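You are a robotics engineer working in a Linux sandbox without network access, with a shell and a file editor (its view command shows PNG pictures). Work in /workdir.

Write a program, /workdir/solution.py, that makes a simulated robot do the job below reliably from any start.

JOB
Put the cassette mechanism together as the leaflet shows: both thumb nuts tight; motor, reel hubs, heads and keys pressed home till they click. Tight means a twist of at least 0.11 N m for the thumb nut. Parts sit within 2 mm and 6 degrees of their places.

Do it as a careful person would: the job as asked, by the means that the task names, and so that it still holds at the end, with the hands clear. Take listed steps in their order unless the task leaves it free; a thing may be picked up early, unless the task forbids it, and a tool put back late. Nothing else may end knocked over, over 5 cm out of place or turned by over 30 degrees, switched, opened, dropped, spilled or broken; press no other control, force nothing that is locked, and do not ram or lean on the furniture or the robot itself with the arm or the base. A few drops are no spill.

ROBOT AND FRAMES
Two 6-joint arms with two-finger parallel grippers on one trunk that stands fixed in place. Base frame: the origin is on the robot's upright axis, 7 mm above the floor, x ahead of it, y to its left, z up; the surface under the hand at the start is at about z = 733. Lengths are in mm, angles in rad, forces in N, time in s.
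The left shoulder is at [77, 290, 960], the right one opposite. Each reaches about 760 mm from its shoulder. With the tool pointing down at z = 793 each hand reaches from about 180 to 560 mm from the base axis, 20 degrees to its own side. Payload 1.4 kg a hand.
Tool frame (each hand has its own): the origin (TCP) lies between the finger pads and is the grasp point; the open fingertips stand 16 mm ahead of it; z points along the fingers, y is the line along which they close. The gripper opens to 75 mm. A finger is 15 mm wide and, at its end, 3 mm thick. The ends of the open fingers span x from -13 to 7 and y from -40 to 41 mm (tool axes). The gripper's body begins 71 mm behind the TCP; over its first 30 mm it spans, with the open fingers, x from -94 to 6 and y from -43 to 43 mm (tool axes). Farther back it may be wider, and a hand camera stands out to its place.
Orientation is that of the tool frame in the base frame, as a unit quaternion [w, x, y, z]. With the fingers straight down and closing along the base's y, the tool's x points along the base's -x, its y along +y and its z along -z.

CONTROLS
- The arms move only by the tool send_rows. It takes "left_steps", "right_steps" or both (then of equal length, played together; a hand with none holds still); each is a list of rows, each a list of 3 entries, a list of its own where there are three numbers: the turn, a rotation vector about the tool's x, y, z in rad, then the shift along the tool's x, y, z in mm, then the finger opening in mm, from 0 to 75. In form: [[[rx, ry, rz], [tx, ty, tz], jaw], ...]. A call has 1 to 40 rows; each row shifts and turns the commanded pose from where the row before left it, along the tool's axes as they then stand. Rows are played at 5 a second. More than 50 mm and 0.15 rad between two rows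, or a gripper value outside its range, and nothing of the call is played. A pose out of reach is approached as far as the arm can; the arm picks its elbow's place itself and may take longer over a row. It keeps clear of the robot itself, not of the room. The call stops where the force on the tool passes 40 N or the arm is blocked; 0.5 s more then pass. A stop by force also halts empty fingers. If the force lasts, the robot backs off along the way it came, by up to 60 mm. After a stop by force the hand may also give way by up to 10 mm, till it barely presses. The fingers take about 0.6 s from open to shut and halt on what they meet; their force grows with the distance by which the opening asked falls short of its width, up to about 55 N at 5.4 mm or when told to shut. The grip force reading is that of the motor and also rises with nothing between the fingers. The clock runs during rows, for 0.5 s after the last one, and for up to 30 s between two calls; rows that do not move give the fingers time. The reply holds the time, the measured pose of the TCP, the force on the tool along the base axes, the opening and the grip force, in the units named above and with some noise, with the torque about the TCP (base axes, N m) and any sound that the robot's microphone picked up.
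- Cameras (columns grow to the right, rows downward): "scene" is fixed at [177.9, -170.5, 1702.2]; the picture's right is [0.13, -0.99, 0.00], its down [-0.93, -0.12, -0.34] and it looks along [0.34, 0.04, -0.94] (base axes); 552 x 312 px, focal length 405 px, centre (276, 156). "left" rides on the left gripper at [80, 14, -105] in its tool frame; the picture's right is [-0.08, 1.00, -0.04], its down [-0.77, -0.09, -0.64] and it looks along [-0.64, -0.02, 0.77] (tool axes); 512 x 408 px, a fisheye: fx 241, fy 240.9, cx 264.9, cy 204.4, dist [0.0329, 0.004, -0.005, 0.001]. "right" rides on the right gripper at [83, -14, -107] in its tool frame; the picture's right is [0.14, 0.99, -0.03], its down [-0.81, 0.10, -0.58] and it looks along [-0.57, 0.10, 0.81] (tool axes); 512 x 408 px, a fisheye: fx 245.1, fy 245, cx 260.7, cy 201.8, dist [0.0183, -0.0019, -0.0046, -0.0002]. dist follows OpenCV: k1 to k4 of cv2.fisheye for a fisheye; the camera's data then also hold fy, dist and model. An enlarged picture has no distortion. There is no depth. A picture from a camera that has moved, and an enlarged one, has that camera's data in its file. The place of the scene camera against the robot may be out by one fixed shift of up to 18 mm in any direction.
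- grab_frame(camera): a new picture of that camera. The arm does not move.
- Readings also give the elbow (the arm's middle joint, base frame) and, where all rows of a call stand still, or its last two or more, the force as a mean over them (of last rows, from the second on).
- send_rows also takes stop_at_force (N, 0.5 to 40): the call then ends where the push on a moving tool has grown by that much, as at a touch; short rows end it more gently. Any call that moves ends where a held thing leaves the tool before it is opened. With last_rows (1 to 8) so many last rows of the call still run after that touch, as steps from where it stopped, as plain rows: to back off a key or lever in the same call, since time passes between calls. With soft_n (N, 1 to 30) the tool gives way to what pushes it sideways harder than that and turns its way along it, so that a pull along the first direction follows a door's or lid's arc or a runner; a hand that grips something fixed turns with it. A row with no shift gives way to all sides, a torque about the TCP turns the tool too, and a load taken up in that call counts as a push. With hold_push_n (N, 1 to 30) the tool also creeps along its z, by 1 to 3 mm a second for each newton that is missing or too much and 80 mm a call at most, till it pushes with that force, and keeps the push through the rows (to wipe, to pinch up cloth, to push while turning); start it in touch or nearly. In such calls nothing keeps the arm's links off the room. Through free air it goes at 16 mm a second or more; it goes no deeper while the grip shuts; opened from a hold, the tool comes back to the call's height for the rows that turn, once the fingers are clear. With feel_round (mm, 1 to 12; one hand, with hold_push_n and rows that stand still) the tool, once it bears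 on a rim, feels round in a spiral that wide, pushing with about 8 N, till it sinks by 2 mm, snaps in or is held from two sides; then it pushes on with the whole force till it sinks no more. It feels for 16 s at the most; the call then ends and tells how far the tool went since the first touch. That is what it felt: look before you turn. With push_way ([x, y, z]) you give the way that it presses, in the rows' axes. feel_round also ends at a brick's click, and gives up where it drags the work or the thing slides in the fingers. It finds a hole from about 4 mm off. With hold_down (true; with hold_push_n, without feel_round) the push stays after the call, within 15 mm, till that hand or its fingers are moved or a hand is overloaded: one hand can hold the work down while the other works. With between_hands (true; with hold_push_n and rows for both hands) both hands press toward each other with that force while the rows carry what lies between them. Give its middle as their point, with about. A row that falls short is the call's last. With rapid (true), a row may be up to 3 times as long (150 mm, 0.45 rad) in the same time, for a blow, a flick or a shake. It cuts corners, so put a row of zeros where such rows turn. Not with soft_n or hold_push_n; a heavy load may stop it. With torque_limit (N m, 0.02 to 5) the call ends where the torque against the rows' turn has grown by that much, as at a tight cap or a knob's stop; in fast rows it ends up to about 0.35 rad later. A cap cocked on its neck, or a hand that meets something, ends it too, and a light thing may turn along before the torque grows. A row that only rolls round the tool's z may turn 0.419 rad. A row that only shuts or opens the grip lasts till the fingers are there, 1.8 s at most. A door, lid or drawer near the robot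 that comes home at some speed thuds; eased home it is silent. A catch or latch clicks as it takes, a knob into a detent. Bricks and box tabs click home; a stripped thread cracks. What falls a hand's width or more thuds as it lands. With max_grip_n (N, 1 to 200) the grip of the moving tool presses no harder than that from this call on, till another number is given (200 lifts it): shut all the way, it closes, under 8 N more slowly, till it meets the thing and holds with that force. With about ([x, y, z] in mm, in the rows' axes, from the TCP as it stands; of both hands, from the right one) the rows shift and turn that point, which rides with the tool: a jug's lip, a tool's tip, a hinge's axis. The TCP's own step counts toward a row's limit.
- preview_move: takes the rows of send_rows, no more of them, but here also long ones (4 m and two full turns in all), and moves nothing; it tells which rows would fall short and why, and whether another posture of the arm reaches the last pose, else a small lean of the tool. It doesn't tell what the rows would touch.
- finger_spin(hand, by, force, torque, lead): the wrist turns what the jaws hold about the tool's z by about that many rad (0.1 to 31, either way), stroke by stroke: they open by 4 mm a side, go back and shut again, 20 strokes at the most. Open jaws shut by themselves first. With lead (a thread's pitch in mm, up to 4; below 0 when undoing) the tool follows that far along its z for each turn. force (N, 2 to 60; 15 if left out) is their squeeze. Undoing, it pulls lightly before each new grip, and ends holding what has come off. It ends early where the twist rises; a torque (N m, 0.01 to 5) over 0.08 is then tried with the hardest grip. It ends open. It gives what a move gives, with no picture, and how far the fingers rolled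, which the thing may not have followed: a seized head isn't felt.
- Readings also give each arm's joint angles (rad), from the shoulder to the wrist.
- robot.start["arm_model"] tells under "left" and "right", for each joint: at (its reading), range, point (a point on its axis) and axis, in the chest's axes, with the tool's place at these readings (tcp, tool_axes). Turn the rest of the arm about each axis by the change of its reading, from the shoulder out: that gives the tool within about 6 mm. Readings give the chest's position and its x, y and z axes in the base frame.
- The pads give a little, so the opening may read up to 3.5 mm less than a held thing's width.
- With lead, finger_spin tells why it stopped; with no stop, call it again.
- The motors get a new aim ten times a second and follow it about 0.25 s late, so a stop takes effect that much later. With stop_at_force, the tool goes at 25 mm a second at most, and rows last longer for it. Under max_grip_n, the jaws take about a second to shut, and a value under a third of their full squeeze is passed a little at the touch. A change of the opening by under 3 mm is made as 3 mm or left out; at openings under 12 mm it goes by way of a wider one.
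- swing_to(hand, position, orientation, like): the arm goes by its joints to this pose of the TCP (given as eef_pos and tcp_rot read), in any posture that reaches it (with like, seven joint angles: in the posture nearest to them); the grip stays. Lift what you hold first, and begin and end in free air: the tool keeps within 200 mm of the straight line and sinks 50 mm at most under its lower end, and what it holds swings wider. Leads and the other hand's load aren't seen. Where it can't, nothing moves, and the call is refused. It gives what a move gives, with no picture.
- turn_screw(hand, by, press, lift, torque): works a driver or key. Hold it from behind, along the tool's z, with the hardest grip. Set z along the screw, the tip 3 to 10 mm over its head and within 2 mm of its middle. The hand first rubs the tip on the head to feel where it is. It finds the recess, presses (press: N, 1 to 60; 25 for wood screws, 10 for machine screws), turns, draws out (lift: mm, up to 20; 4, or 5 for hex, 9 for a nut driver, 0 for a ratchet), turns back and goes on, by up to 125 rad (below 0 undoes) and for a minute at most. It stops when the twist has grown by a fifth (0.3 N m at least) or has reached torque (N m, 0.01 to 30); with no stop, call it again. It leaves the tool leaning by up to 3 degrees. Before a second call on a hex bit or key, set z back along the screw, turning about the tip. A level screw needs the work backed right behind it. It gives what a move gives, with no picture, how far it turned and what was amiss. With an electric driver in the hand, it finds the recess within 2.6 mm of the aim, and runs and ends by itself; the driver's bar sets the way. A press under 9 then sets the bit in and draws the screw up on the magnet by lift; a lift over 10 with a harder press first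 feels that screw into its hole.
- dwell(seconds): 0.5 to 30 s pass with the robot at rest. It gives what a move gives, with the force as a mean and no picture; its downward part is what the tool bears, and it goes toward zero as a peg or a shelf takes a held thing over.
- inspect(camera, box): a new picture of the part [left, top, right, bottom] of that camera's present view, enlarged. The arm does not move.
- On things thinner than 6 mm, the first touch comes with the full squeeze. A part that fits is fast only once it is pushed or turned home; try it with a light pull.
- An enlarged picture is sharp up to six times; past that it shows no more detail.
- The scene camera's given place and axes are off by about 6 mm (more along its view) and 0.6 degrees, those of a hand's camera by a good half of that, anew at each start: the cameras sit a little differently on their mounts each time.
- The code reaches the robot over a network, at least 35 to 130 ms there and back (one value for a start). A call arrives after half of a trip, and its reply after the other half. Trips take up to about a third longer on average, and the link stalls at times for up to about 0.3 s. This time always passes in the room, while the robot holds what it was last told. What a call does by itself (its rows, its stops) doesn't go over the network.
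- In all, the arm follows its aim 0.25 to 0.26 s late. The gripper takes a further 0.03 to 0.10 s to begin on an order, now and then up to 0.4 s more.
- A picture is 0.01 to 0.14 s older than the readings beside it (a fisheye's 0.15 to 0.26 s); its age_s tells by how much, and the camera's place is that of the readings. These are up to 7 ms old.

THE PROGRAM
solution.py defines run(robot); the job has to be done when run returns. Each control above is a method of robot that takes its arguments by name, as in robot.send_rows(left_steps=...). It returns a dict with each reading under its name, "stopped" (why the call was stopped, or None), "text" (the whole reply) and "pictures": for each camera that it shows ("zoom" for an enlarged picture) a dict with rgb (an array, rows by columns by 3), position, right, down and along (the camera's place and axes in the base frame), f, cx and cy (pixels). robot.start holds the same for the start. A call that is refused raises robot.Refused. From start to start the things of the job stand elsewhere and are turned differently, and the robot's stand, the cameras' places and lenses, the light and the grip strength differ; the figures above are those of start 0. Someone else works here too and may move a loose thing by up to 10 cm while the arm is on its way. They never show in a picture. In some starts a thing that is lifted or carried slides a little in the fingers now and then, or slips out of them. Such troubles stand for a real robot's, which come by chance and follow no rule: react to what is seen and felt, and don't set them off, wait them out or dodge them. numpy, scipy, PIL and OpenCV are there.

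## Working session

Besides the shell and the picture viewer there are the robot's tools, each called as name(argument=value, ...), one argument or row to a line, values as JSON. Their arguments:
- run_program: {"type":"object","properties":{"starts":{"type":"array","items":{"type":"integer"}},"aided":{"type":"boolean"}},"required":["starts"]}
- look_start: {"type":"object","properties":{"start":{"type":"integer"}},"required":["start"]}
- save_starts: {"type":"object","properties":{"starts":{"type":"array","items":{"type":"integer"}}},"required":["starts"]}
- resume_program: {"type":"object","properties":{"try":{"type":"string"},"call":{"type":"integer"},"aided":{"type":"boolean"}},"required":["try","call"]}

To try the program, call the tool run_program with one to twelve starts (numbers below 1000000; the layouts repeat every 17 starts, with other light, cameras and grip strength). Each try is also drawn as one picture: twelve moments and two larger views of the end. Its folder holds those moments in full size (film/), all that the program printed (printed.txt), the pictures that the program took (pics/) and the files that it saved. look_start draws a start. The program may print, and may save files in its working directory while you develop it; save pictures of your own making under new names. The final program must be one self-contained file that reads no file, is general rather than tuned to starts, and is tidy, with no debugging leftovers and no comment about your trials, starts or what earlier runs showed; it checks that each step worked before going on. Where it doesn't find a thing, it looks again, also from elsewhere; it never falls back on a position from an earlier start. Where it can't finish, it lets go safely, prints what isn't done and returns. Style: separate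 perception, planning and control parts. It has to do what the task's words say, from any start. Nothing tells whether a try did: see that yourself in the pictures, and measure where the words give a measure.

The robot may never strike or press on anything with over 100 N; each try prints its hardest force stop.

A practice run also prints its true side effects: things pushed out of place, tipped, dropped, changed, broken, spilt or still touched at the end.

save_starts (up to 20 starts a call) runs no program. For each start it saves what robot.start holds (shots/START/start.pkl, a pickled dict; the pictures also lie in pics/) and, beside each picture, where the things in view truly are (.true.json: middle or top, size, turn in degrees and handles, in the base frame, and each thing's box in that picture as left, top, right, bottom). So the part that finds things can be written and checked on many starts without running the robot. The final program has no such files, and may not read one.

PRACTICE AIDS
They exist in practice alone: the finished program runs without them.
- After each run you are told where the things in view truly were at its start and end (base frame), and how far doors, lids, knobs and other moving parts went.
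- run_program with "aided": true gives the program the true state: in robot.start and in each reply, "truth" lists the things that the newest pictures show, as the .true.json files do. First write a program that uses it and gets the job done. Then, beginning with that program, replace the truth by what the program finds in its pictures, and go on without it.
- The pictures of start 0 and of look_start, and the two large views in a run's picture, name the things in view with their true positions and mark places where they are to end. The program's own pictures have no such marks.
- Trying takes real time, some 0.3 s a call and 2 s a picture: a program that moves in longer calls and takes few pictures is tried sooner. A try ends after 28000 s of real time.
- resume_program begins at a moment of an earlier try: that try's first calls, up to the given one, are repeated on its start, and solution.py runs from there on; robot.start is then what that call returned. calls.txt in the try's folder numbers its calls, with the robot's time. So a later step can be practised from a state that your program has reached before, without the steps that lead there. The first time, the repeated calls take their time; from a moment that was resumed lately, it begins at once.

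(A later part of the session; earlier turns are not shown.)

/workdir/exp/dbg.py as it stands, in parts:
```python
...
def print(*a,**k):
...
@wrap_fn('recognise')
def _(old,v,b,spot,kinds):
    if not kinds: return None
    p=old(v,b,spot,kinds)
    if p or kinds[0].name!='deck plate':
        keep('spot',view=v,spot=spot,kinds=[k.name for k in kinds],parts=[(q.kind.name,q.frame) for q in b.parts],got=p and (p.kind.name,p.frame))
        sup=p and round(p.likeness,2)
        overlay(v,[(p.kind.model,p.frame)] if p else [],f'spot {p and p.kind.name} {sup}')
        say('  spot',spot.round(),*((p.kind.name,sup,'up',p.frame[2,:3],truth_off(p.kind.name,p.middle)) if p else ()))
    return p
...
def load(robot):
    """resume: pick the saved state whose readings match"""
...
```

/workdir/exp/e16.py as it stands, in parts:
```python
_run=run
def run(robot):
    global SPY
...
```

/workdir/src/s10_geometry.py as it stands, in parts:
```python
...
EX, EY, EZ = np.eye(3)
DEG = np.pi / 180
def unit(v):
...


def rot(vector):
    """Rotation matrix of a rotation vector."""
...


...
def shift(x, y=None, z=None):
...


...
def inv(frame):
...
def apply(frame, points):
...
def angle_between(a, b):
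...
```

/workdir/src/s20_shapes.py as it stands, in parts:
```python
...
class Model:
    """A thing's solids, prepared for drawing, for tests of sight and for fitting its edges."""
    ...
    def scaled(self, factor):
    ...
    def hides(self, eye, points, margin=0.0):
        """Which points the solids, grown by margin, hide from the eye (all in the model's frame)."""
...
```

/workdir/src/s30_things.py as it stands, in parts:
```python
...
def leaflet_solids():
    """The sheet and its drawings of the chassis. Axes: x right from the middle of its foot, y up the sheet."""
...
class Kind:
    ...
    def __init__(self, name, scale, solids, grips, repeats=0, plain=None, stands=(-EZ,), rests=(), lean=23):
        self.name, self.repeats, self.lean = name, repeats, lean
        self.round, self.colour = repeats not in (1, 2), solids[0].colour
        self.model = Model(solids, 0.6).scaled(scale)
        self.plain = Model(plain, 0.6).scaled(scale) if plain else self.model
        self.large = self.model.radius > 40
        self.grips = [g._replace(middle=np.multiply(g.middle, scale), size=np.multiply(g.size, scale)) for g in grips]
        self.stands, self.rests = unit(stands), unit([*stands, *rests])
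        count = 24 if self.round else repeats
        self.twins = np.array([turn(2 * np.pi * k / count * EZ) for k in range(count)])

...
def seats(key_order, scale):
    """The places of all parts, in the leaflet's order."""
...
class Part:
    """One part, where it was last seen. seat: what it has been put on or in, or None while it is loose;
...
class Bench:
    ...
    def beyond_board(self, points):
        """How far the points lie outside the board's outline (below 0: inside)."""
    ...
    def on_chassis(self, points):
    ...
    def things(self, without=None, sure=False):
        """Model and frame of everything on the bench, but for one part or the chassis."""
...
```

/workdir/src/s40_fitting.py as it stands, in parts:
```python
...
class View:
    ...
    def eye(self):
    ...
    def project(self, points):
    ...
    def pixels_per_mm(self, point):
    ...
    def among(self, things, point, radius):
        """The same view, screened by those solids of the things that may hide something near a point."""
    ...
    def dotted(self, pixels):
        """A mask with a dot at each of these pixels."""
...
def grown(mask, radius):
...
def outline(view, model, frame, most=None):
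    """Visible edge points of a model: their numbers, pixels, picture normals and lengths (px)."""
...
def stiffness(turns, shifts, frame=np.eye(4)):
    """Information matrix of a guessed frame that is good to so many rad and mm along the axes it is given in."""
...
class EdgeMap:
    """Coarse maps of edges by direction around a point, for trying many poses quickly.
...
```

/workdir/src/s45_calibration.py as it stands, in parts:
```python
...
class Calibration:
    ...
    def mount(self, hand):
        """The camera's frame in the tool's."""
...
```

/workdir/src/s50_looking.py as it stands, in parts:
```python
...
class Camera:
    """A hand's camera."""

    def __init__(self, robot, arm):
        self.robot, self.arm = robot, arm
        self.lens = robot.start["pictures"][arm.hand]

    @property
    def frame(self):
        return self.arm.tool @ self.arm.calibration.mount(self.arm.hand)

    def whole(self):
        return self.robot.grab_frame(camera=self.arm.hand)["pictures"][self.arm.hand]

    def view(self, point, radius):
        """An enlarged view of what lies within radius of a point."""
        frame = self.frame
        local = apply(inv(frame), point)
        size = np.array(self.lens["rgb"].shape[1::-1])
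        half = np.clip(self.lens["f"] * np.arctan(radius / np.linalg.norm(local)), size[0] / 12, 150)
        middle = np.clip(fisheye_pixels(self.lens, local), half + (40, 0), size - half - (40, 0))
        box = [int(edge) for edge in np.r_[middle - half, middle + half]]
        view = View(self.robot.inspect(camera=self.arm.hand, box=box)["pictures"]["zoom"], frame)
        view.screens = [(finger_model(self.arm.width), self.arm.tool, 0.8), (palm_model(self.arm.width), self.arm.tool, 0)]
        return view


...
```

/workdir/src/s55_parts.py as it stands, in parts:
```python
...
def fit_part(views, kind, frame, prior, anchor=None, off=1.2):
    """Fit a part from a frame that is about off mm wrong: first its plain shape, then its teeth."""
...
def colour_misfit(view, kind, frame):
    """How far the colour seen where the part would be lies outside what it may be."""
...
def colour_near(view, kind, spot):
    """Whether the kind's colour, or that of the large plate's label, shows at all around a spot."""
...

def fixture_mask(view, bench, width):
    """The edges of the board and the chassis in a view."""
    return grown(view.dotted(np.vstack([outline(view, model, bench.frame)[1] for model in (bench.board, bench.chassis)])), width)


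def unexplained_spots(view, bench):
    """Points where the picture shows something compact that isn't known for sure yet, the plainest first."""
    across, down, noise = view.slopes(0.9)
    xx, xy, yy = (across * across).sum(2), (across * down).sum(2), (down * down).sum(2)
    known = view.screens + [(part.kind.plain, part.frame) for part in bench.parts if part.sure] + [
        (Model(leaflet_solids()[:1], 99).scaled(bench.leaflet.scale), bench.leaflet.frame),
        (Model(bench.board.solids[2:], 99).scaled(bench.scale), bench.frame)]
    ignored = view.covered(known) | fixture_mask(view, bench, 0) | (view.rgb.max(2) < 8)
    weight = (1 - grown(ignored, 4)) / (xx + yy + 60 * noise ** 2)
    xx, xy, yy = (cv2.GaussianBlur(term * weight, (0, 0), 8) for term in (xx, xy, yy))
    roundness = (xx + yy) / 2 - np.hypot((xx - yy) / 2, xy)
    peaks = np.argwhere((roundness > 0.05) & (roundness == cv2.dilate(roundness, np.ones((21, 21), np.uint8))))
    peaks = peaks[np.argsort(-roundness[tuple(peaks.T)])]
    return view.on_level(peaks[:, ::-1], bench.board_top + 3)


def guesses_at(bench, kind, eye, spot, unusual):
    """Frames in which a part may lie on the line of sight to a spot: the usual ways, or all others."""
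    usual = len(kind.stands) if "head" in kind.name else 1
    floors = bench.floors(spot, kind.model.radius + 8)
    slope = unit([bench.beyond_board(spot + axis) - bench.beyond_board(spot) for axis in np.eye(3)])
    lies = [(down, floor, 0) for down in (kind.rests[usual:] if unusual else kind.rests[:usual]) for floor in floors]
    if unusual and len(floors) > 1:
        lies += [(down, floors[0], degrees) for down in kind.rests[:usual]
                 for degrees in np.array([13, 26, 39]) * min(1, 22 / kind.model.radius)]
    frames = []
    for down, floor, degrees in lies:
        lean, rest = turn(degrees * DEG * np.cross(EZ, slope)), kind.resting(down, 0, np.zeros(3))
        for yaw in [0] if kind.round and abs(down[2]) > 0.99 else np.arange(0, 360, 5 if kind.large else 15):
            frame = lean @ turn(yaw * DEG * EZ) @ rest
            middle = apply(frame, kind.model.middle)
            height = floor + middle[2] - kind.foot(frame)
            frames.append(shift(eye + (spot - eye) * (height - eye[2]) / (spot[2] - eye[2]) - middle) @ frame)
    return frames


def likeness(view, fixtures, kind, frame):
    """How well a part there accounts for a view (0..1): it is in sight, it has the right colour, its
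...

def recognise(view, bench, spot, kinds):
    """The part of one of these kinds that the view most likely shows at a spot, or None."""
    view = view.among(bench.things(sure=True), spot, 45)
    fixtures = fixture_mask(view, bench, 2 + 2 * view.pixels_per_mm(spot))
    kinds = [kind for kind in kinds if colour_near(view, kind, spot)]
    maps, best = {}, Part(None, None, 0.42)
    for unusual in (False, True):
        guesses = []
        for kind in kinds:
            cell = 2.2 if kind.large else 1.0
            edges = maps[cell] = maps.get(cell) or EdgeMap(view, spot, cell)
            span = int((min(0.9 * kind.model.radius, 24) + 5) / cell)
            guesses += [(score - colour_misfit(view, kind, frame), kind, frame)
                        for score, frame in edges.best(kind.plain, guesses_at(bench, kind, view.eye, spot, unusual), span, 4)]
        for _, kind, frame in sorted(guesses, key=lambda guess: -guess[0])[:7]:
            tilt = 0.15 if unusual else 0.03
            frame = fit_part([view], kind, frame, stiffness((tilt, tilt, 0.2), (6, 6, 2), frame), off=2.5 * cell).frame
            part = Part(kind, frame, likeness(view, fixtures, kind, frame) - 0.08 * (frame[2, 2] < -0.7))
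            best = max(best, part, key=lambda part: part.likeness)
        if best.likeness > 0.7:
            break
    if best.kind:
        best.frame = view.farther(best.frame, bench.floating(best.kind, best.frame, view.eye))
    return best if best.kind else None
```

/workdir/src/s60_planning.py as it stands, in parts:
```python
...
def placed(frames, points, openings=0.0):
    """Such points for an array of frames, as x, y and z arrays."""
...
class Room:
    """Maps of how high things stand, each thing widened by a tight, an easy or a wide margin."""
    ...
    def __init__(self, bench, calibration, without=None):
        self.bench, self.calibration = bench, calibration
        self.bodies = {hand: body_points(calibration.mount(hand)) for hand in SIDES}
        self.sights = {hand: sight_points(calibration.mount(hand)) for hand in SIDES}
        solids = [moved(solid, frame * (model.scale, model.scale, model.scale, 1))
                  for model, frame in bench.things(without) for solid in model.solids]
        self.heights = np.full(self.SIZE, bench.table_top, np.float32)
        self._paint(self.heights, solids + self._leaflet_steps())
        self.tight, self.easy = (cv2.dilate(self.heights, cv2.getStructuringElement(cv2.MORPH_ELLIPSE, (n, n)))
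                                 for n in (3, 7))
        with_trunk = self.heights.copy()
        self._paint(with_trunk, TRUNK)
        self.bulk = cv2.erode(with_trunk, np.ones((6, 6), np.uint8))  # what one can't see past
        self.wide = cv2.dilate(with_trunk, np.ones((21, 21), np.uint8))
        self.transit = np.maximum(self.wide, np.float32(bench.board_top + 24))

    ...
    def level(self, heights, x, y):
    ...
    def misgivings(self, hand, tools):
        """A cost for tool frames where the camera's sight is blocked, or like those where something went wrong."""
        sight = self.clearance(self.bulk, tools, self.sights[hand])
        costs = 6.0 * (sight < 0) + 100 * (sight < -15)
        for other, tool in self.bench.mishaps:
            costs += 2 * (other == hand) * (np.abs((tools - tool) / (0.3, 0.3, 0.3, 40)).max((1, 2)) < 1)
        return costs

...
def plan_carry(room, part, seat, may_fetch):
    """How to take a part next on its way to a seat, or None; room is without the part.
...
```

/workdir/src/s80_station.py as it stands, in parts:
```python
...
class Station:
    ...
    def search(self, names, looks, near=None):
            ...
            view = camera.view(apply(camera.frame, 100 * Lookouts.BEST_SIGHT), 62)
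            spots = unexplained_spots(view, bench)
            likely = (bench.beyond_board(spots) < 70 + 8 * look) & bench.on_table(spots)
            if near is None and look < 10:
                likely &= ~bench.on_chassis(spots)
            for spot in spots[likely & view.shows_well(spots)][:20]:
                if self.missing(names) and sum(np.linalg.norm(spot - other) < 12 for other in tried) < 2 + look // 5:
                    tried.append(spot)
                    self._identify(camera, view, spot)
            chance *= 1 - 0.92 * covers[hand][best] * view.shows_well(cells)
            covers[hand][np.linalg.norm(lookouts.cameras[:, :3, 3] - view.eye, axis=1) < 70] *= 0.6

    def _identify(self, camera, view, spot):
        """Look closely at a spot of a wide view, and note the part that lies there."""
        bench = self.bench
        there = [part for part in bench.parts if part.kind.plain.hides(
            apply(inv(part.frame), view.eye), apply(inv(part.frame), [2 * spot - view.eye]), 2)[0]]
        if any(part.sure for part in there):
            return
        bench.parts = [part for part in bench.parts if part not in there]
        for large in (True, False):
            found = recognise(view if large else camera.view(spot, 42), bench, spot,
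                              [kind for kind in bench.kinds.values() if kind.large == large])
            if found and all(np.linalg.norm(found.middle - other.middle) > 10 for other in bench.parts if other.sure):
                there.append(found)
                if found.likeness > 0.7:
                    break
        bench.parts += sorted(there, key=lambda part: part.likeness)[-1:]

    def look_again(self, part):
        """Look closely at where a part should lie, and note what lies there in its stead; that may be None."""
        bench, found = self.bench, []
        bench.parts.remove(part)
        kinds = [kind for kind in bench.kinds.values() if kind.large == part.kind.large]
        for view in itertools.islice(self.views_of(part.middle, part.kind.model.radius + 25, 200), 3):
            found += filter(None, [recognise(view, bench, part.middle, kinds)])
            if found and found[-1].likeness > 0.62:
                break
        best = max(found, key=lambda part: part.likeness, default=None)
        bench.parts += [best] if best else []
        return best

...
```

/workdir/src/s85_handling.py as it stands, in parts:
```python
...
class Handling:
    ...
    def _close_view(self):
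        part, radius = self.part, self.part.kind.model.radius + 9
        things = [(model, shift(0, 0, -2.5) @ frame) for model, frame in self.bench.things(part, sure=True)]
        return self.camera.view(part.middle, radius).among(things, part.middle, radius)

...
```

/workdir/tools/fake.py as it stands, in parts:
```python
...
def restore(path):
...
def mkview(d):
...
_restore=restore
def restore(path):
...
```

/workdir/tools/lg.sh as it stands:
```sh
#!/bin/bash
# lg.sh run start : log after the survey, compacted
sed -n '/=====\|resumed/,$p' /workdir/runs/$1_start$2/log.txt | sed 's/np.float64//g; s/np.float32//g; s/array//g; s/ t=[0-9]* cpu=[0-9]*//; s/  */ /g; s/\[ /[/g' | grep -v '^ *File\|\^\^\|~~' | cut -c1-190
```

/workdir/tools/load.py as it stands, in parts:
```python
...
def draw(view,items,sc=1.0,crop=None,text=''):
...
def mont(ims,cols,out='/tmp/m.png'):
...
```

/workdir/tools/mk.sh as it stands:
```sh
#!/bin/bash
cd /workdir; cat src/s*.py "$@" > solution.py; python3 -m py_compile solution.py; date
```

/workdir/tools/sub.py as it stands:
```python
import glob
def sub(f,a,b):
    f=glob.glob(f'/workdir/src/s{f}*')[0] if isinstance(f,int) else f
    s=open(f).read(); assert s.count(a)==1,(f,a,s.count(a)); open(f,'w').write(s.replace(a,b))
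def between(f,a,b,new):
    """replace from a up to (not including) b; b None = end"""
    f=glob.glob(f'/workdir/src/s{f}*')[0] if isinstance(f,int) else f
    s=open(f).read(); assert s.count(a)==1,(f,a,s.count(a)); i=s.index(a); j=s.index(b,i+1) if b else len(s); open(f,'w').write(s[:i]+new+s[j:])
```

```bash
cd /workdir && for f in runs/029_*/log.txt runs/03*/log.txt; do echo $f; sed -n '/===== 11/,/===== 13/p' $f | grep "PLAN\|trying again\| sink \|snap" | sed 's/np.float64//g; s/ t=[0-9]* cpu=[0-9]*//; s/  */ /g' | awk '/PLAN/{printf "\n%s ", substr($0,1,140)} /sink/{printf "s"} /snap/{printf "!"} /trying/{printf " [%s]", $0}'; echo; done
```

```text
runs/029_start35/log.txt

#626 PLAN erase head [ 352.28 -268.83 756.76] ('right', (11.3), (21.3), 'cost', (1.1), 'tilt', 0, (array([ 352., -362., 770.]), 0)) s
#642 PLAN erase head [ 353.77 -356.57 756.8 ] ('right', (11.3), (21.3), 'cost', (4.6), 'tilt', -37, None) sssssssss [erase head: the erase head didn't find its seat; trying again]s
#733 PLAN erase head [ 351.35 -357.69 756.82] ('right', (11.3), (21.3), 'cost', (6.6), 'tilt', -37, None) ssssssss [erase head: the chassis can't be made out; trying again]s
#839 PLAN erase head [ 351.33 -357.79 756.83] ('right', (11.3), (21.3), 'cost', (8.6), 'tilt', -37, None) ssss [erase head: the chassis can't be made out; trying again] [erase head: no erase head was found; trying again] [erase head: no erase head was found; trying again] [erase head: no erase head was found; trying again]
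runs/029_start38/log.txt

#803 PLAN erase head [321.19 45.14 743.31] ('right', (11.9), (21.9), 'cost', (1.1), 'tilt', 1, (array([ 399., -292., 756.]), 0)) s
#819 PLAN erase head [ 400.86 -287.51 743.17] ('right', (11.9), (21.9), 'cost', (4.2), 'tilt', -37, None) ssss!
#898 PLAN play head [ 601.07 -190.12 735.11] None s
#916 PLAN play head [ 403.76 -192.08 744.13] ('right', (17.8), (27.8), 'cost', (3.3), 'tilt', -30, (array([ 519., -278., 756.]), 38)) s
#932 PLAN play head [ 523.91 -275.38 745.56] ('right', (11.9), (21.9), 'cost', (2.5), 'tilt', -37, None) s!
runs/029_start39/log.txt

#730 PLAN erase head [ 546.14 -237.61 741.44] ('right', (17.7), (22.2), 'cost', (3.9), 'tilt', 7, (array([ 449., -248., 763.]), 8)) 
#734 PLAN erase head [ 551.38 -237.02 741.73] ('right', (17.7), (27.7), 'cost', (2.5), 'tilt', 8, (array([ 448., -248., 763.]), 8)) s
#758 PLAN erase head [ 447.28 -244.81 750.38] ('right', (11.8), (21.8), 'cost', (4.3), 'tilt', -38, None) s!
#797 PLAN play head [ 363.11 -283.83 751.33] ('right', (17.7), (27.7), 'cost', (3.5), 'tilt', 45, (array([ 304., -271., 764.]), 22)) s
#813 PLAN play head [ 302.27 -275.11 752.84] ('right', (11.8), (21.8), 'cost', (2.6), 'tilt', -38, None) s [play head: the chassis can't be made out; trying again]s
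#842 PLAN play head [ 296.26 -270.62 752.74] ('right', (11.8), (21.8), 'cost', (4.4), 'tilt', -37, None) s [play head: the chassis can't be made out; trying again]s
#876 PLAN play head [ 296.52 -270.31 752.72] ('right', (11.8), (21.8), 'cost', (6.4), 'tilt', -37, None) s [play head: the chassis can't be made out; trying again]s
#913 PLAN play head [ 441.03 -246.85 752.87] ('right', (11.8), (21.8), 'cost', (8.5), 'tilt', -38, None) s!
runs/029_start44/log.txt

#637 PLAN erase head [ 498.41 -212.5 752.21] ('right', (11.6), (21.6), 'cost', (1.2), 'tilt', 0, (array([ 336., -270., 765.]), 0)) s
#653 PLAN erase head [ 336.9 -276.24 752.36] ('right', (11.6), (21.6), 'cost', (4.5), 'tilt', -38, None) ssss!
#735 PLAN play head [ 501.87 -397.92 744.44] ('right', (17.5), (27.5), 'cost', (3.6), 'tilt', 45, (array([353., 28., 766.]), 23)) s
#751 PLAN play head [356.32 22.71 754.64] ('left', (11.6), (21.6), 'cost', (2.6), 'tilt', -37, None) s! [play head: the left arm was stopped: stopped in row 4 (left hand): the held thing left the tool; the commanded pose is now the measured one; trying again]
#790 PLAN play head [459.46 5.38 762.87] ('left', (14.6), (24.6), 'cost', (1.2), 'tilt', 7, None) 
runs/029_start45/log.txt

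#686 PLAN erase head [ 236.29 -101.7 745.02] ('right', (11.2), (21.2), 'cost', (2.0), 'tilt', -15, (array([ 321., -243., 759.]), 15)) s
#702 PLAN erase head [ 320.79 -239.34 744.99] ('right', (11.2), (21.2), 'cost', (4.6), 'tilt', -37, None) s!
#734 PLAN play head [ 512.58 -265.41 745.89] ('right', (16.8), (26.8), 'cost', (2.8), 'tilt', -15, (array([ 325., -249., 758.]), 53)) s
#752 PLAN play head [ 321. -239.78 747.3 ] ('right', (11.2), (21.2), 'cost', (3.4), 'tilt', -37, None) s!
runs/029_start46/log.txt

runs/030_start34/log.txt

runs/030_start35/log.txt

#686 PLAN erase head [ 352.52 -268.24 757.98] ('right', (11.3), (21.3), 'cost', (1.1), 'tilt', 0, (array([ 352., -362., 771.]), 0)) s
#702 PLAN erase head [ 350.8 -357.27 758.03] ('right', (11.3), (21.3), 'cost', (4.6), 'tilt', -37, None) ss!
#752 PLAN play head [322.3 0.92 759.01] ('left', (17.0), (27.0), 'cost', (3.1), 'tilt', -21, (array([447., 178., 770.]), 45)) s
#770 PLAN play head [452.36 174.66 760.41] ('left', (11.3), (21.3), 'cost', (2.5), 'tilt', -37, None) sssss [play head: the play head isn't in its seat; trying again]
runs/030_start37/log.txt

runs/030_start38/log.txt

#634 PLAN erase head [321.37 47.57 743.76] ('right', (11.9), (21.9), 'cost', (1.1), 'tilt', 1, (array([ 399., -292., 757.]), 0)) s
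#656 PLAN erase head [ 400.44 -286.95 743.59] ('right', (11.9), (21.9), 'cost', (4.2), 'tilt', -37, None) s!
#691 PLAN play head [ 602.19 -189.86 735.6 ] None s
#710 PLAN play head [ 402.74 -194.36 744.57] ('right', (17.8), (27.8), 'cost', (3.3), 'tilt', -30, (array([ 519., -278., 757.]), 38)) s
#726 PLAN play head [ 525.31 -273.26 746.04] ('right', (11.9), (21.9), 'cost', (2.5), 'tilt', -38, None) s!
runs/030_start42/log.txt

runs/030_start43/log.txt

runs/032_start35/log.txt
```

```bash
cd /workdir && python3 - <<'E'
exec(open('tools/sub.py').read())
sub(60,"cv2.erode(with_trunk, np.ones((6, 6), np.uint8))","cv2.morphologyEx(with_trunk, cv2.MORPH_OPEN, np.ones((7, 7), np.uint8))")
sub(60,"6.0 * (sight < 0)","16.0 * (sight < 0)")
sub(85,'''        things = [(model, shift(0, 0, -2.5) @ frame) for model, frame in self.bench.things(part, sure=True)]
''','''        things = [(model, shift(0, 0, -2.5 * (model.radius > 25)) @ frame)  # what it may lie on mustn't hide it
                  for model, frame in self.bench.things(part, sure=True)]
''')
E
time python3 tools/plan_all.py
```

```text
0 030_start34 reelg:l5@37 s1 | reelg:r5@37 s1 | flywhf:r5@22 s0 | deckp:r2@15 r3@23 s1 | reelh:r1@33F r10@54 r2@-0 s1(15s) | eraseh:r2@15 r5@-38 s3(18s) | playh:r5@38 r4@53 s3(20s) [54s]
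1 030_start35 flywhf:l5@23 s1 | deckp:r1@15 r1@8 s0 | eraseh:r1@0 r5@-38 s3(15s) | playh:r3@-14 l4@-37 s3(22s) [39s]
2 028_start19 eraseh:r1@1 r5@-37 s3(15s) | playh:r3@-22 r3@-37 s3(23s) | recork:l2@34 l1@-0 s0(26s) [65s]
3 030_start37 eraseh:r2@-22 r5@-38 s3(16s) | playh:r5@-30 l4@-37 s3(23s) | pinchr:l1@-32F l2@-15 r2@-0 s0(48s) | windk:r1@0 r1@0 s0(15s) [104s]
4 030_start38 deckp:NONE[302. 226. 746.] | eraseh:r1@1 r4@-38 s3(17s) | playh:r1@22F l3@45 r3@-37 s3(26s) [48s]
5 029_start39 eraseh:r4@7 r4@-38 s3(19s) | playh:r4@45 r3@-37 s3(23s) | playk:l1@0 l1@-0 s0(14s) [57s]
6 028_start23 flywhf:l5@13 s1 | deckp:l0@-36F r1@0 r3@30 s1 | eraseh:l1@40F l1@0 r5@53 s3(33s) | playh:r4@38 l1@8 l3@-37 s3(44s) [82s]
7 022_start7/ flywhf:l5@5 s1 | deckp:r2@15 r1@8 s0 | eraseh:r1@0 r5@-37 s3(15s) | playh:r4@45 r3@-37 s3(22s) [39s]
8 030_start42 reelg:l5@38 s1 | flywhf:r1@39F r3@8 s0 | eraseh:r1@0 r4@-38 s3(16s) | playh:r3@47 r3@-37 s3(22s) [42s]
9 030_start43 reelg:l5@-22 s1 | eraseh:r5@-37 s3 | playh:r3@-22 r3@-37 s3(23s) [25s]
10 029_start44 eraseh:r1@0 r4@-38 s3(16s) | playh:r4@45 l3@53 s3(23s) | windk:r1@8 l1@-0 s0(14s) [55s]
11 029_start45 eraseh:r2@-16 r5@-37 s3(15s) | playh:r3@-15 r3@-37 s3(22s) [39s]
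12 029_start46 eraseh:r6@-37 s3 | playh:r3@-22 r3@-37 s3(24s) [26s]
13 028_start30 flywhf:l5@30 s1 | eraseh:r1@8 r5@-38 s3(16s) | playh:r3@-22 r3@-37 s3(29s) | pinchr:r5@-23 s1 | playk:r1@-0 r1@0 s0(21s) [66s]
14 028_start31 eraseh:r1@-1 r4@-38 s4(24s) | playh:r3@-23 r3@-37 s3(33s) [59s]
15 028_start32 deckp:r2@22 r2@15 s1 | reelh:r7@14 r8@-31 l2@-0 s0(34s) | eraseh:r1@1 r5@-37 s3(19s) | playh:r7@38 r3@-37 s3(28s) [83s]
16 028_start33 flywhf:r5@30 s1 | reelh:r7@52 s1 | eraseh:r6@46 r5@-22 l4@-37 s3(41s) | playh:r3@45 l3@-37 s3(30s) | pinchr:l1@46F r2@22 s1 | playk:r3@55F l1@7 s0 | recork:r3@46 l1@7 s0(30s) [110s]
real	8m37.994s
user	16m28.175s
sys	0m0.746s
```

```bash
cd /workdir && cat > /tmp/w2.py <<'E'
exec(open('/workdir/tools/fake.py').read())
f=sorted(glob.glob('runs/030_start35/st/*plan*'))
c,b,d=restore('runs/030_start35/st/0770_plan.pkl')
p=[p for p in b.parts if p.kind.name=='play head'][0]; s=seats(d['order'],b.scale)[12]
R=Room(b,c,p); r=plan_carry(R,p,s,False)
T=b.frame@shift(s.place+2*EZ)@r.grasp
print(r.hand,r.grasp, apply(inv(b.frame@shift(s.place))@T@c.mount(r.hand),(0,0,0)))
x,y,z=placed(T[None],R.sights[r.hand])
print(apply(inv(b.frame@shift(s.place)),np.c_[x[0],y[0],z[0]])[:8]); print(z-R.level(R.bulk,x,y)); print(z-R.level(R.heights,x,y))
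E
python3 /tmp/w2.py; ls runs/030_start35/ov | tail -40 | tr '\n' ' '
```

```text
left [[ -0.61   0.     0.79 -11.23]
 [  0.     1.     0.     0.  ]
 [ -0.79   0.    -0.61  16.48]
 [  0.     0.     0.     1.  ]] [-148.41    2.02   16.14]
[[-23.72   0.3   11.92]
 [-31.05   0.4   12.17]
 [-38.39   0.51  12.42]
 [-45.72   0.61  12.66]
 [-53.06   0.71  12.91]
 [-60.39   0.81  13.16]
 [-67.73   0.91  13.41]
 [-75.06   1.01  13.66]]
[[ 0.61  0.85 12.42 20.77 21.02 21.27 21.52 28.84 29.09 29.33 29.58 29.83 30.08 30.33 30.57 30.82 31.07 31.32]]
[[ 0.61  0.85 12.42 20.77 21.02 21.27 21.52 28.84 29.09 29.33 29.58 29.83 30.08 30.33 30.57 30.82 31.07 31.32]]
1016_spot.jpg 1017_spot.jpg 1019_tile.jpg 1020_spot.jpg 1022_tile.jpg 1023_spot.jpg 1025_tile.jpg 1026_spot.jpg 1028_tile.jpg 1029_spot.jpg 1030_spot.jpg 1032_tile.jpg 1033_spot.jpg 1036_tile.jpg 1037_spot.jpg 1038_spot.jpg 1039_spot.jpg 1041_tile.jpg 1042_spot.jpg 1043_spot.jpg 1044_spot.jpg 1045_spot.jpg 1046_spot.jpg 1047_spot.jpg 1049_tile.jpg 1050_spot.jpg 1051_spot.jpg 1052_spot.jpg 1053_spot.jpg 1056_tile.jpg 1057_spot.jpg 1058_spot.jpg 1059_spot.jpg 1060_spot.jpg 1061_spot.jpg 1062_spot.jpg 1064_tile.jpg 1065_spot.jpg 1066_spot.jpg 1067_spot.jpg 
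```

```bash
cd /workdir && python3 - <<'E'
exec(open('tools/sub.py').read())
sub(60,"16.0 * (sight < 0)","16.0 * (sight < 4)")
between(55,'def fixture_mask','def unexplained_spots','''def fixture_mask(view, bench, width):
    """The edges of the board, the chassis and the parts on it in a view."""
    things = bench.things()[:2] + [(part.kind.plain, part.frame) for part in bench.parts if part.seat]
    return grown(view.dotted(np.vstack([outline(view, model, frame)[1] for model, frame in things])), width)


''')
sub(55,'''    known = view.screens + [(part.kind.plain, part.frame) for part in bench.parts if part.sure] + [
        (Model(leaflet_solids()[:1], 99).scaled(bench.leaflet.scale), bench.leaflet.frame),
        (Model(bench.board.solids[2:], 99).scaled(bench.scale), bench.frame)]
''','''    known = [(part.kind.plain, part.frame) for part in bench.parts if part.sure and not (part.seat and part.kind.broad)]
    known += [(Model(leaflet_solids()[:1], 99).scaled(bench.leaflet.scale), bench.leaflet.frame),
              (Model(bench.board.solids[2:], 99).scaled(bench.scale), bench.frame), *view.screens]
''')
sub(30,"        self.large = self.model.radius > 40\n","        self.large, self.broad = self.model.radius > 40, self.model.radius > 24\n")
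sub(85,'''        things = [(model, shift(0, 0, -2.5 * (model.radius > 25)) @ frame)''','''        things = [(model, shift(0, 0, -2.5 * (model.radius > 24)) @ frame)''')
between(55,'def guesses_at','    frames = []\n    for down, floor','''def guesses_at(bench, kind, eye, spot, manner):
    """Frames in which a part may lie on the line of sight to a spot: the "usual" ways, the "other" ways
    that it can rest or lean on an edge, or "any" way."""
    usual = len(kind.stands) if "head" in kind.name else 1
    floors = bench.floors(spot, kind.model.radius + 8)
    slope = unit([bench.beyond_board(spot + axis) - bench.beyond_board(spot) for axis in np.eye(3)])
    lies = [(down, floor, 0) for down in (kind.rests[:usual] if manner == "usual" else kind.rests[usual:]) for floor in floors]
    if manner == "other" and len(floors) > 1:
        lies += [(down, floors[0], degrees) for down in kind.rests[:usual]
                 for degrees in np.array([13, 26, 39]) * min(1, 22 / kind.model.radius)]
    if manner == "any":
        angles = np.linspace(0, np.pi, 13) if kind.round else np.arccos(np.linspace(1, 0.85 if kind.large else -1, 70))
        lies = [(rot(2.4 * k * EZ) @ rot(angle * EX) @ -EZ, floors[-1] + 16 * bench.on_chassis(spot), 0)
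                for k, angle in enumerate(angles)]
''')
between(55,'def recognise','    if best.kind:\n','''def recognise(view, bench, spot, kinds, lost=None):
    """The part of one of these kinds that the view most likely shows at a spot, or None.
    lost: a kind of which one may have tumbled there."""
    view = view.among(bench.things(sure=True), spot, 45)
    fixtures = fixture_mask(view, bench, 2 + 2 * view.pixels_per_mm(spot))
    kinds = [kind for kind in kinds if colour_near(view, kind, spot)]
    maps, best = {}, Part(None, None, 0.42)
    for manner, tilt, rise in (("usual", 0.03, 2), ("other", 0.15, 2), ("any", 0.3, 8)):
        guesses = []
        for kind in kinds if manner != "any" else [lost] * (lost in kinds):
            cell = 2.2 if kind.large else 1.0
            edges = maps[cell] = maps.get(cell) or EdgeMap(view, spot, cell)
            span = int((min(0.9 * kind.model.radius, 24) + 5) / cell)
            guesses += [(score - colour_misfit(view, kind, frame), kind, frame)
                        for score, frame in edges.best(kind.plain, guesses_at(bench, kind, view.eye, spot, manner), span, 2 + rise)]
        for _, kind, frame in sorted(guesses, key=lambda guess: -guess[0])[:5 + rise]:
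            frame = fit_part([view], kind, frame, stiffness((tilt, tilt, 0.2), (6, 6, rise), frame), off=2.5 * cell).frame
            part = Part(kind, frame, likeness(view, fixtures, kind, frame) - 0.08 * (frame[2, 2] < -0.7 or manner == "any"))
            best = max(best, part, key=lambda part: part.likeness)
        if best.likeness > 0.7:
            break
''')
E
for s in 35 42; do tools/lg.sh 030 $s | grep -n -A12 "isn't in its seat" | head -30; done
```

```text
594:play head: the play head isn't in its seat; trying again
595-#907 spot [397. -73. 771.]
596-#909 spot [397. -73. 771.]
597-#911 spot [397. -73. 771.]
598-#913 tile 14
599-#914 spot [358. -161. 756.]
600-#915 spot [394. -86. 756.]
601-#916 spot [325. -172. 756.] stop key 0.8 up [-0. 0.01 1. ] None
602-#917 spot [361. -127. 756.]
603-#919 tile 6
604-#920 spot [334. 95. 756.]
605-#921 spot [359. -159. 756.]
606-#922 spot [307. 99. 756.] wind key 0.47 up [-0.01 -0.12 -0.99] None
355:thumb nut: the thumb nut isn't in its seat; trying again
356-#579 spot [527. -153. 779.]
357-#581 spot [527. -153. 779.]
358-#583 spot [527. -153. 779.]
359-#585 tile 9
360-#586 spot [418. -174. 752.]
361-#587 spot [463. -141. 752.] flywheel 0.74 up [0. -0. 1.] (([-0.23, 0.34, -0.28]), 0)
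362-#588 spot [549. -179. 752.]
363-#589 spot [514. -379. 752.] record key 0.81 up [-0. 0.01 1. ] (([-0.4 , -1.28, 0.64]), 0)
364-#590 spot [511. -317. 752.] wind key 0.8 up [0.01 0. 1. ] (([-0.49, -1.06, 0.67]), 0)
365-#591 spot [467. -268. 752.]
366-#592 spot [455. -323. 752.]
367-#593 spot [472. -327. 752.] wind key 0.43 up [-0.01 -0. 1. ] (([-0.56, -1.11, 0.68]), 0)
```

```bash
cd /workdir && python3 - <<'E'
exec(open('tools/sub.py').read())
sub(80,"self._identify(camera, view, spot)\n","self._identify(camera, view, spot, bench.kinds[names[0]] if len(set(names)) == 1 else None)\n")
sub(80,"def _identify(self, camera, view, spot):","def _identify(self, camera, view, spot, lost):")
sub(80,"there = [part for part in bench.parts if part.kind.plain.hides(","there = [part for part in bench.parts if not part.seat and part.kind.plain.hides(")
sub(80,"if kind.large == large])\n","if kind.large == large], lost)\n")
sub(80,'''            if found and all(np.linalg.norm(found.middle - other.middle) > 10 for other in bench.parts if other.sure):
''','''            others = [part for part in bench.parts if part.sure and part.kind.large <= large]
            if found and all(np.linalg.norm(found.middle - other.middle) > 10 for other in others):
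''')
sub(80,"[recognise(view, bench, part.middle, kinds)]","[recognise(view, bench, part.middle, kinds, part.kind)]")
E
cat > /tmp/w3.py <<'E'
exec(open('/workdir/tools/fake.py').read())
ims=[]
for run,ns,name in (('030_start35',(907,909,911,915),'play head'),('030_start42',(579,581,583,588),'thumb nut'),('029_start35',None,'erase head')):
    if ns is None:
        L=open(f'runs/{run}/log.txt').read().split("chassis can't be made out")[-1]; import re; ns=[int(x) for x in re.findall(r'#(\d+) [^\n]* spot',L)[:4]]
    for n in ns:
        c,b,d=_restore([s for s in sorted(glob.glob(f'runs/{run}/st/*')) if int(os.path.basename(s)[:4])<n][-1])
        D=pickle.load(open(f'runs/{run}/dump/{n:04d}_spot.pkl','rb')); v=mkview(D['view'])
        b.parts=[p for p in b.parts if p.seat or p.kind.name!=name]
        t=time.time(); p=recognise(v,b,D['spot'],[b.kinds[k] for k in D['kinds']],b.kinds[name])
        print(run,n,p and (p.kind.name,round(p.likeness,2),p.frame[2,:3],p.middle),round(time.time()-t,1))
        ims.append(draw(v,[(p.kind.model,p.frame)] if p else [],1.3,(v.project(D['spot']),380),f'{n} {p and p.kind.name} {p and round(p.likeness,2)}'))
mont(ims,4)
E
python3 /tmp/w3.py
```

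```text
030_start35 907 ('play head', np.float64(0.74), array([-0.66,  0.  ,  0.75]), array([395.72, -78.68, 776.58])) 4.5
030_start35 909 ('play head', np.float64(0.65), array([-0.66, -0.  ,  0.75]), array([396.55, -76.71, 776.37])) 3.9
030_start35 911 None 4.6
030_start35 915 ('play head', np.float64(0.49), array([-0.66, -0.  ,  0.76]), array([396.55, -78.93, 776.08])) 4.3
030_start42 579 ('thumb nut', np.float64(0.45), array([0.85, 0.52, 0.  ]), array([ 524.1 , -160.52,  782.04])) 3.1
030_start42 581 ('thumb nut', np.float64(0.6), array([0.97, 0.24, 0.  ]), array([ 523.96, -160.16,  780.78])) 3.5
030_start42 583 None 3.0
030_start42 588 None 5.0
029_start35 950 ('flywheel', np.float64(0.6), array([-0.  ,  0.03,  1.  ]), array([ 413.36, -142.26,  766.03])) 1.8
029_start35 952 ('flywheel', np.float64(0.66), array([0.  , 0.03, 1.  ]), array([ 416.07, -144.01,  766.01])) 1.8
029_start35 955 None 6.7
029_start35 956 None 5.9
```

View /tmp/m.png

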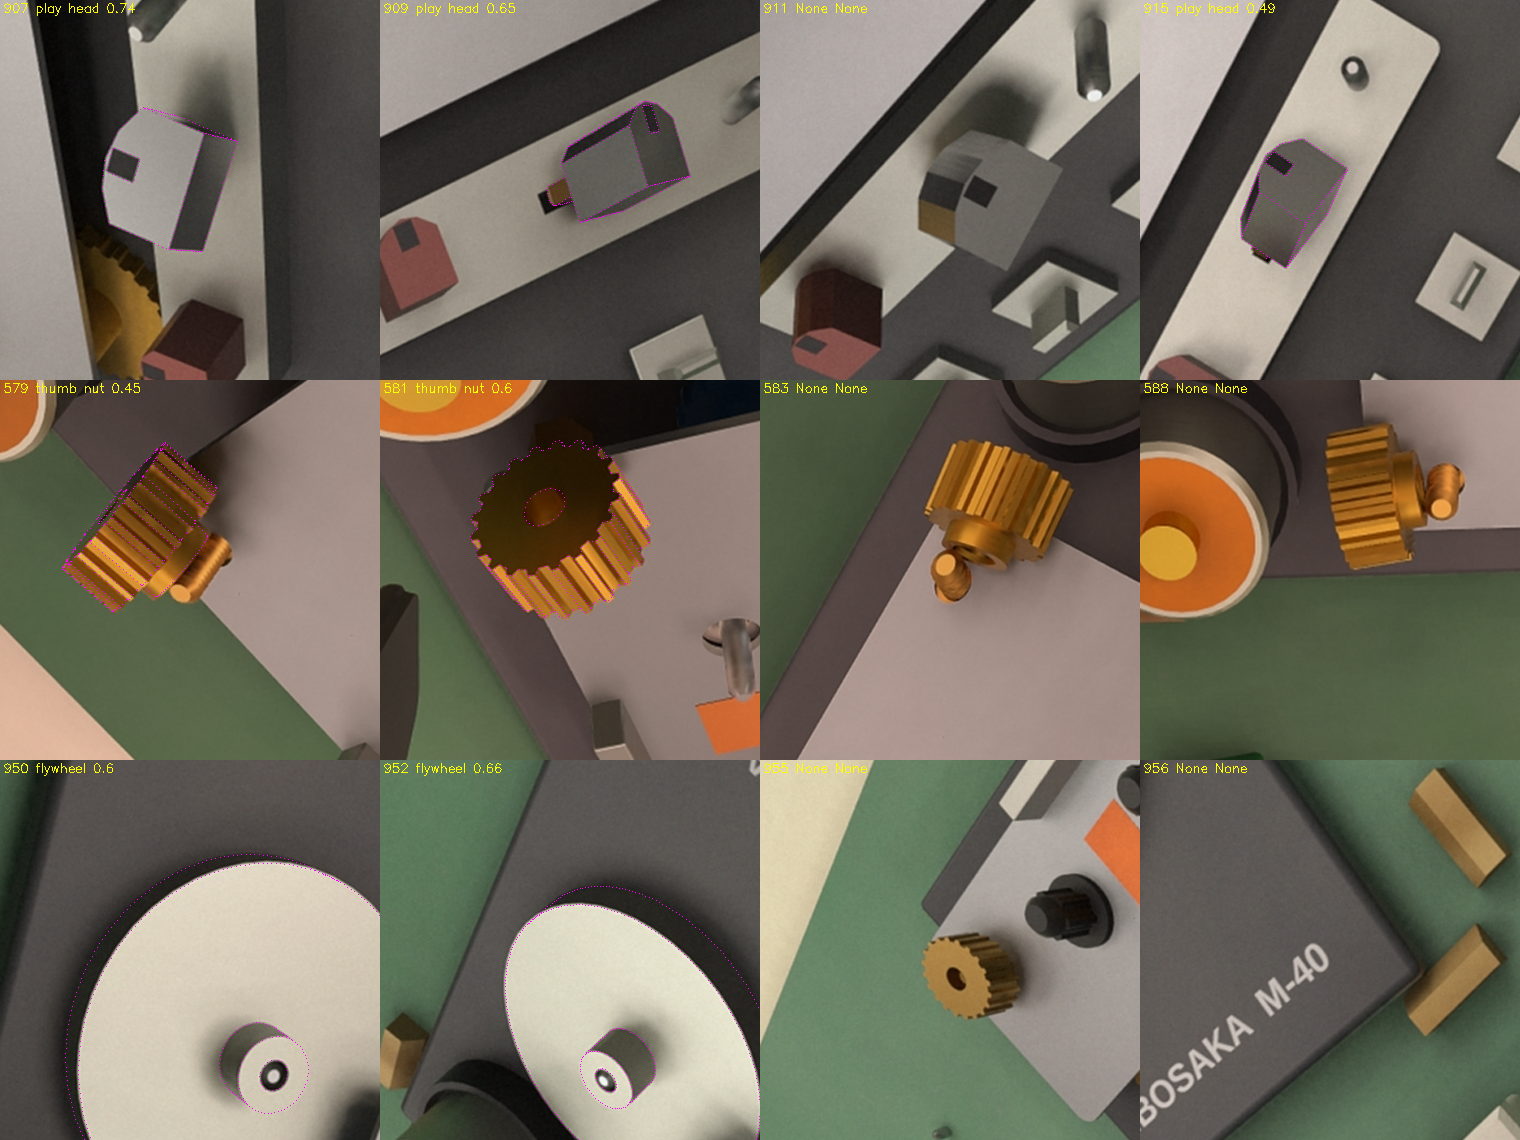

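```bash
cd /workdir && python3 - <<'E'
exec(open('tools/sub.py').read())
sub(55,'''- 0.08 * (frame[2, 2] < -0.7 or manner == "any"))''','''- 0.08 * (frame[2, 2] < -0.7) - 0.04 * (manner == "any"))''')
between(80,"            found += filter(None","        best = max(found",'''            seen = recognise(view, bench, part.middle, kinds, part.kind)
            if seen:
                seen.likeness += 0.15 * any(seen.agrees_with(other) for other in found)
                found.append(seen)
                if seen.likeness > 0.62:
                    break
''')
sub(30,'''    @property
    def sure(self):''','''    def agrees_with(self, other):
        return (self.kind is other.kind and np.linalg.norm(self.middle - other.middle) < 5
                and angle_between(self.frame[:3, 2], other.frame[:3, 2]) < 15 * DEG)

    @property
    def sure(self):''')
sub('exp/dbg.py','''def _(old,v,b,spot,kinds):
    if not kinds: return None
    p=old(v,b,spot,kinds)''','''def _(old,v,b,spot,kinds,*a):
    if not kinds: return None
    p=old(v,b,spot,kinds,*a)''')
E
tools/mk.sh exp/dbg.py exp/e16.py; df -h /workdir | tail -1; du -sh runs
```

```text
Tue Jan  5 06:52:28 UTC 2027
/dev/vda        252G  7.7G   74G  10% /
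5.6G	runs
```

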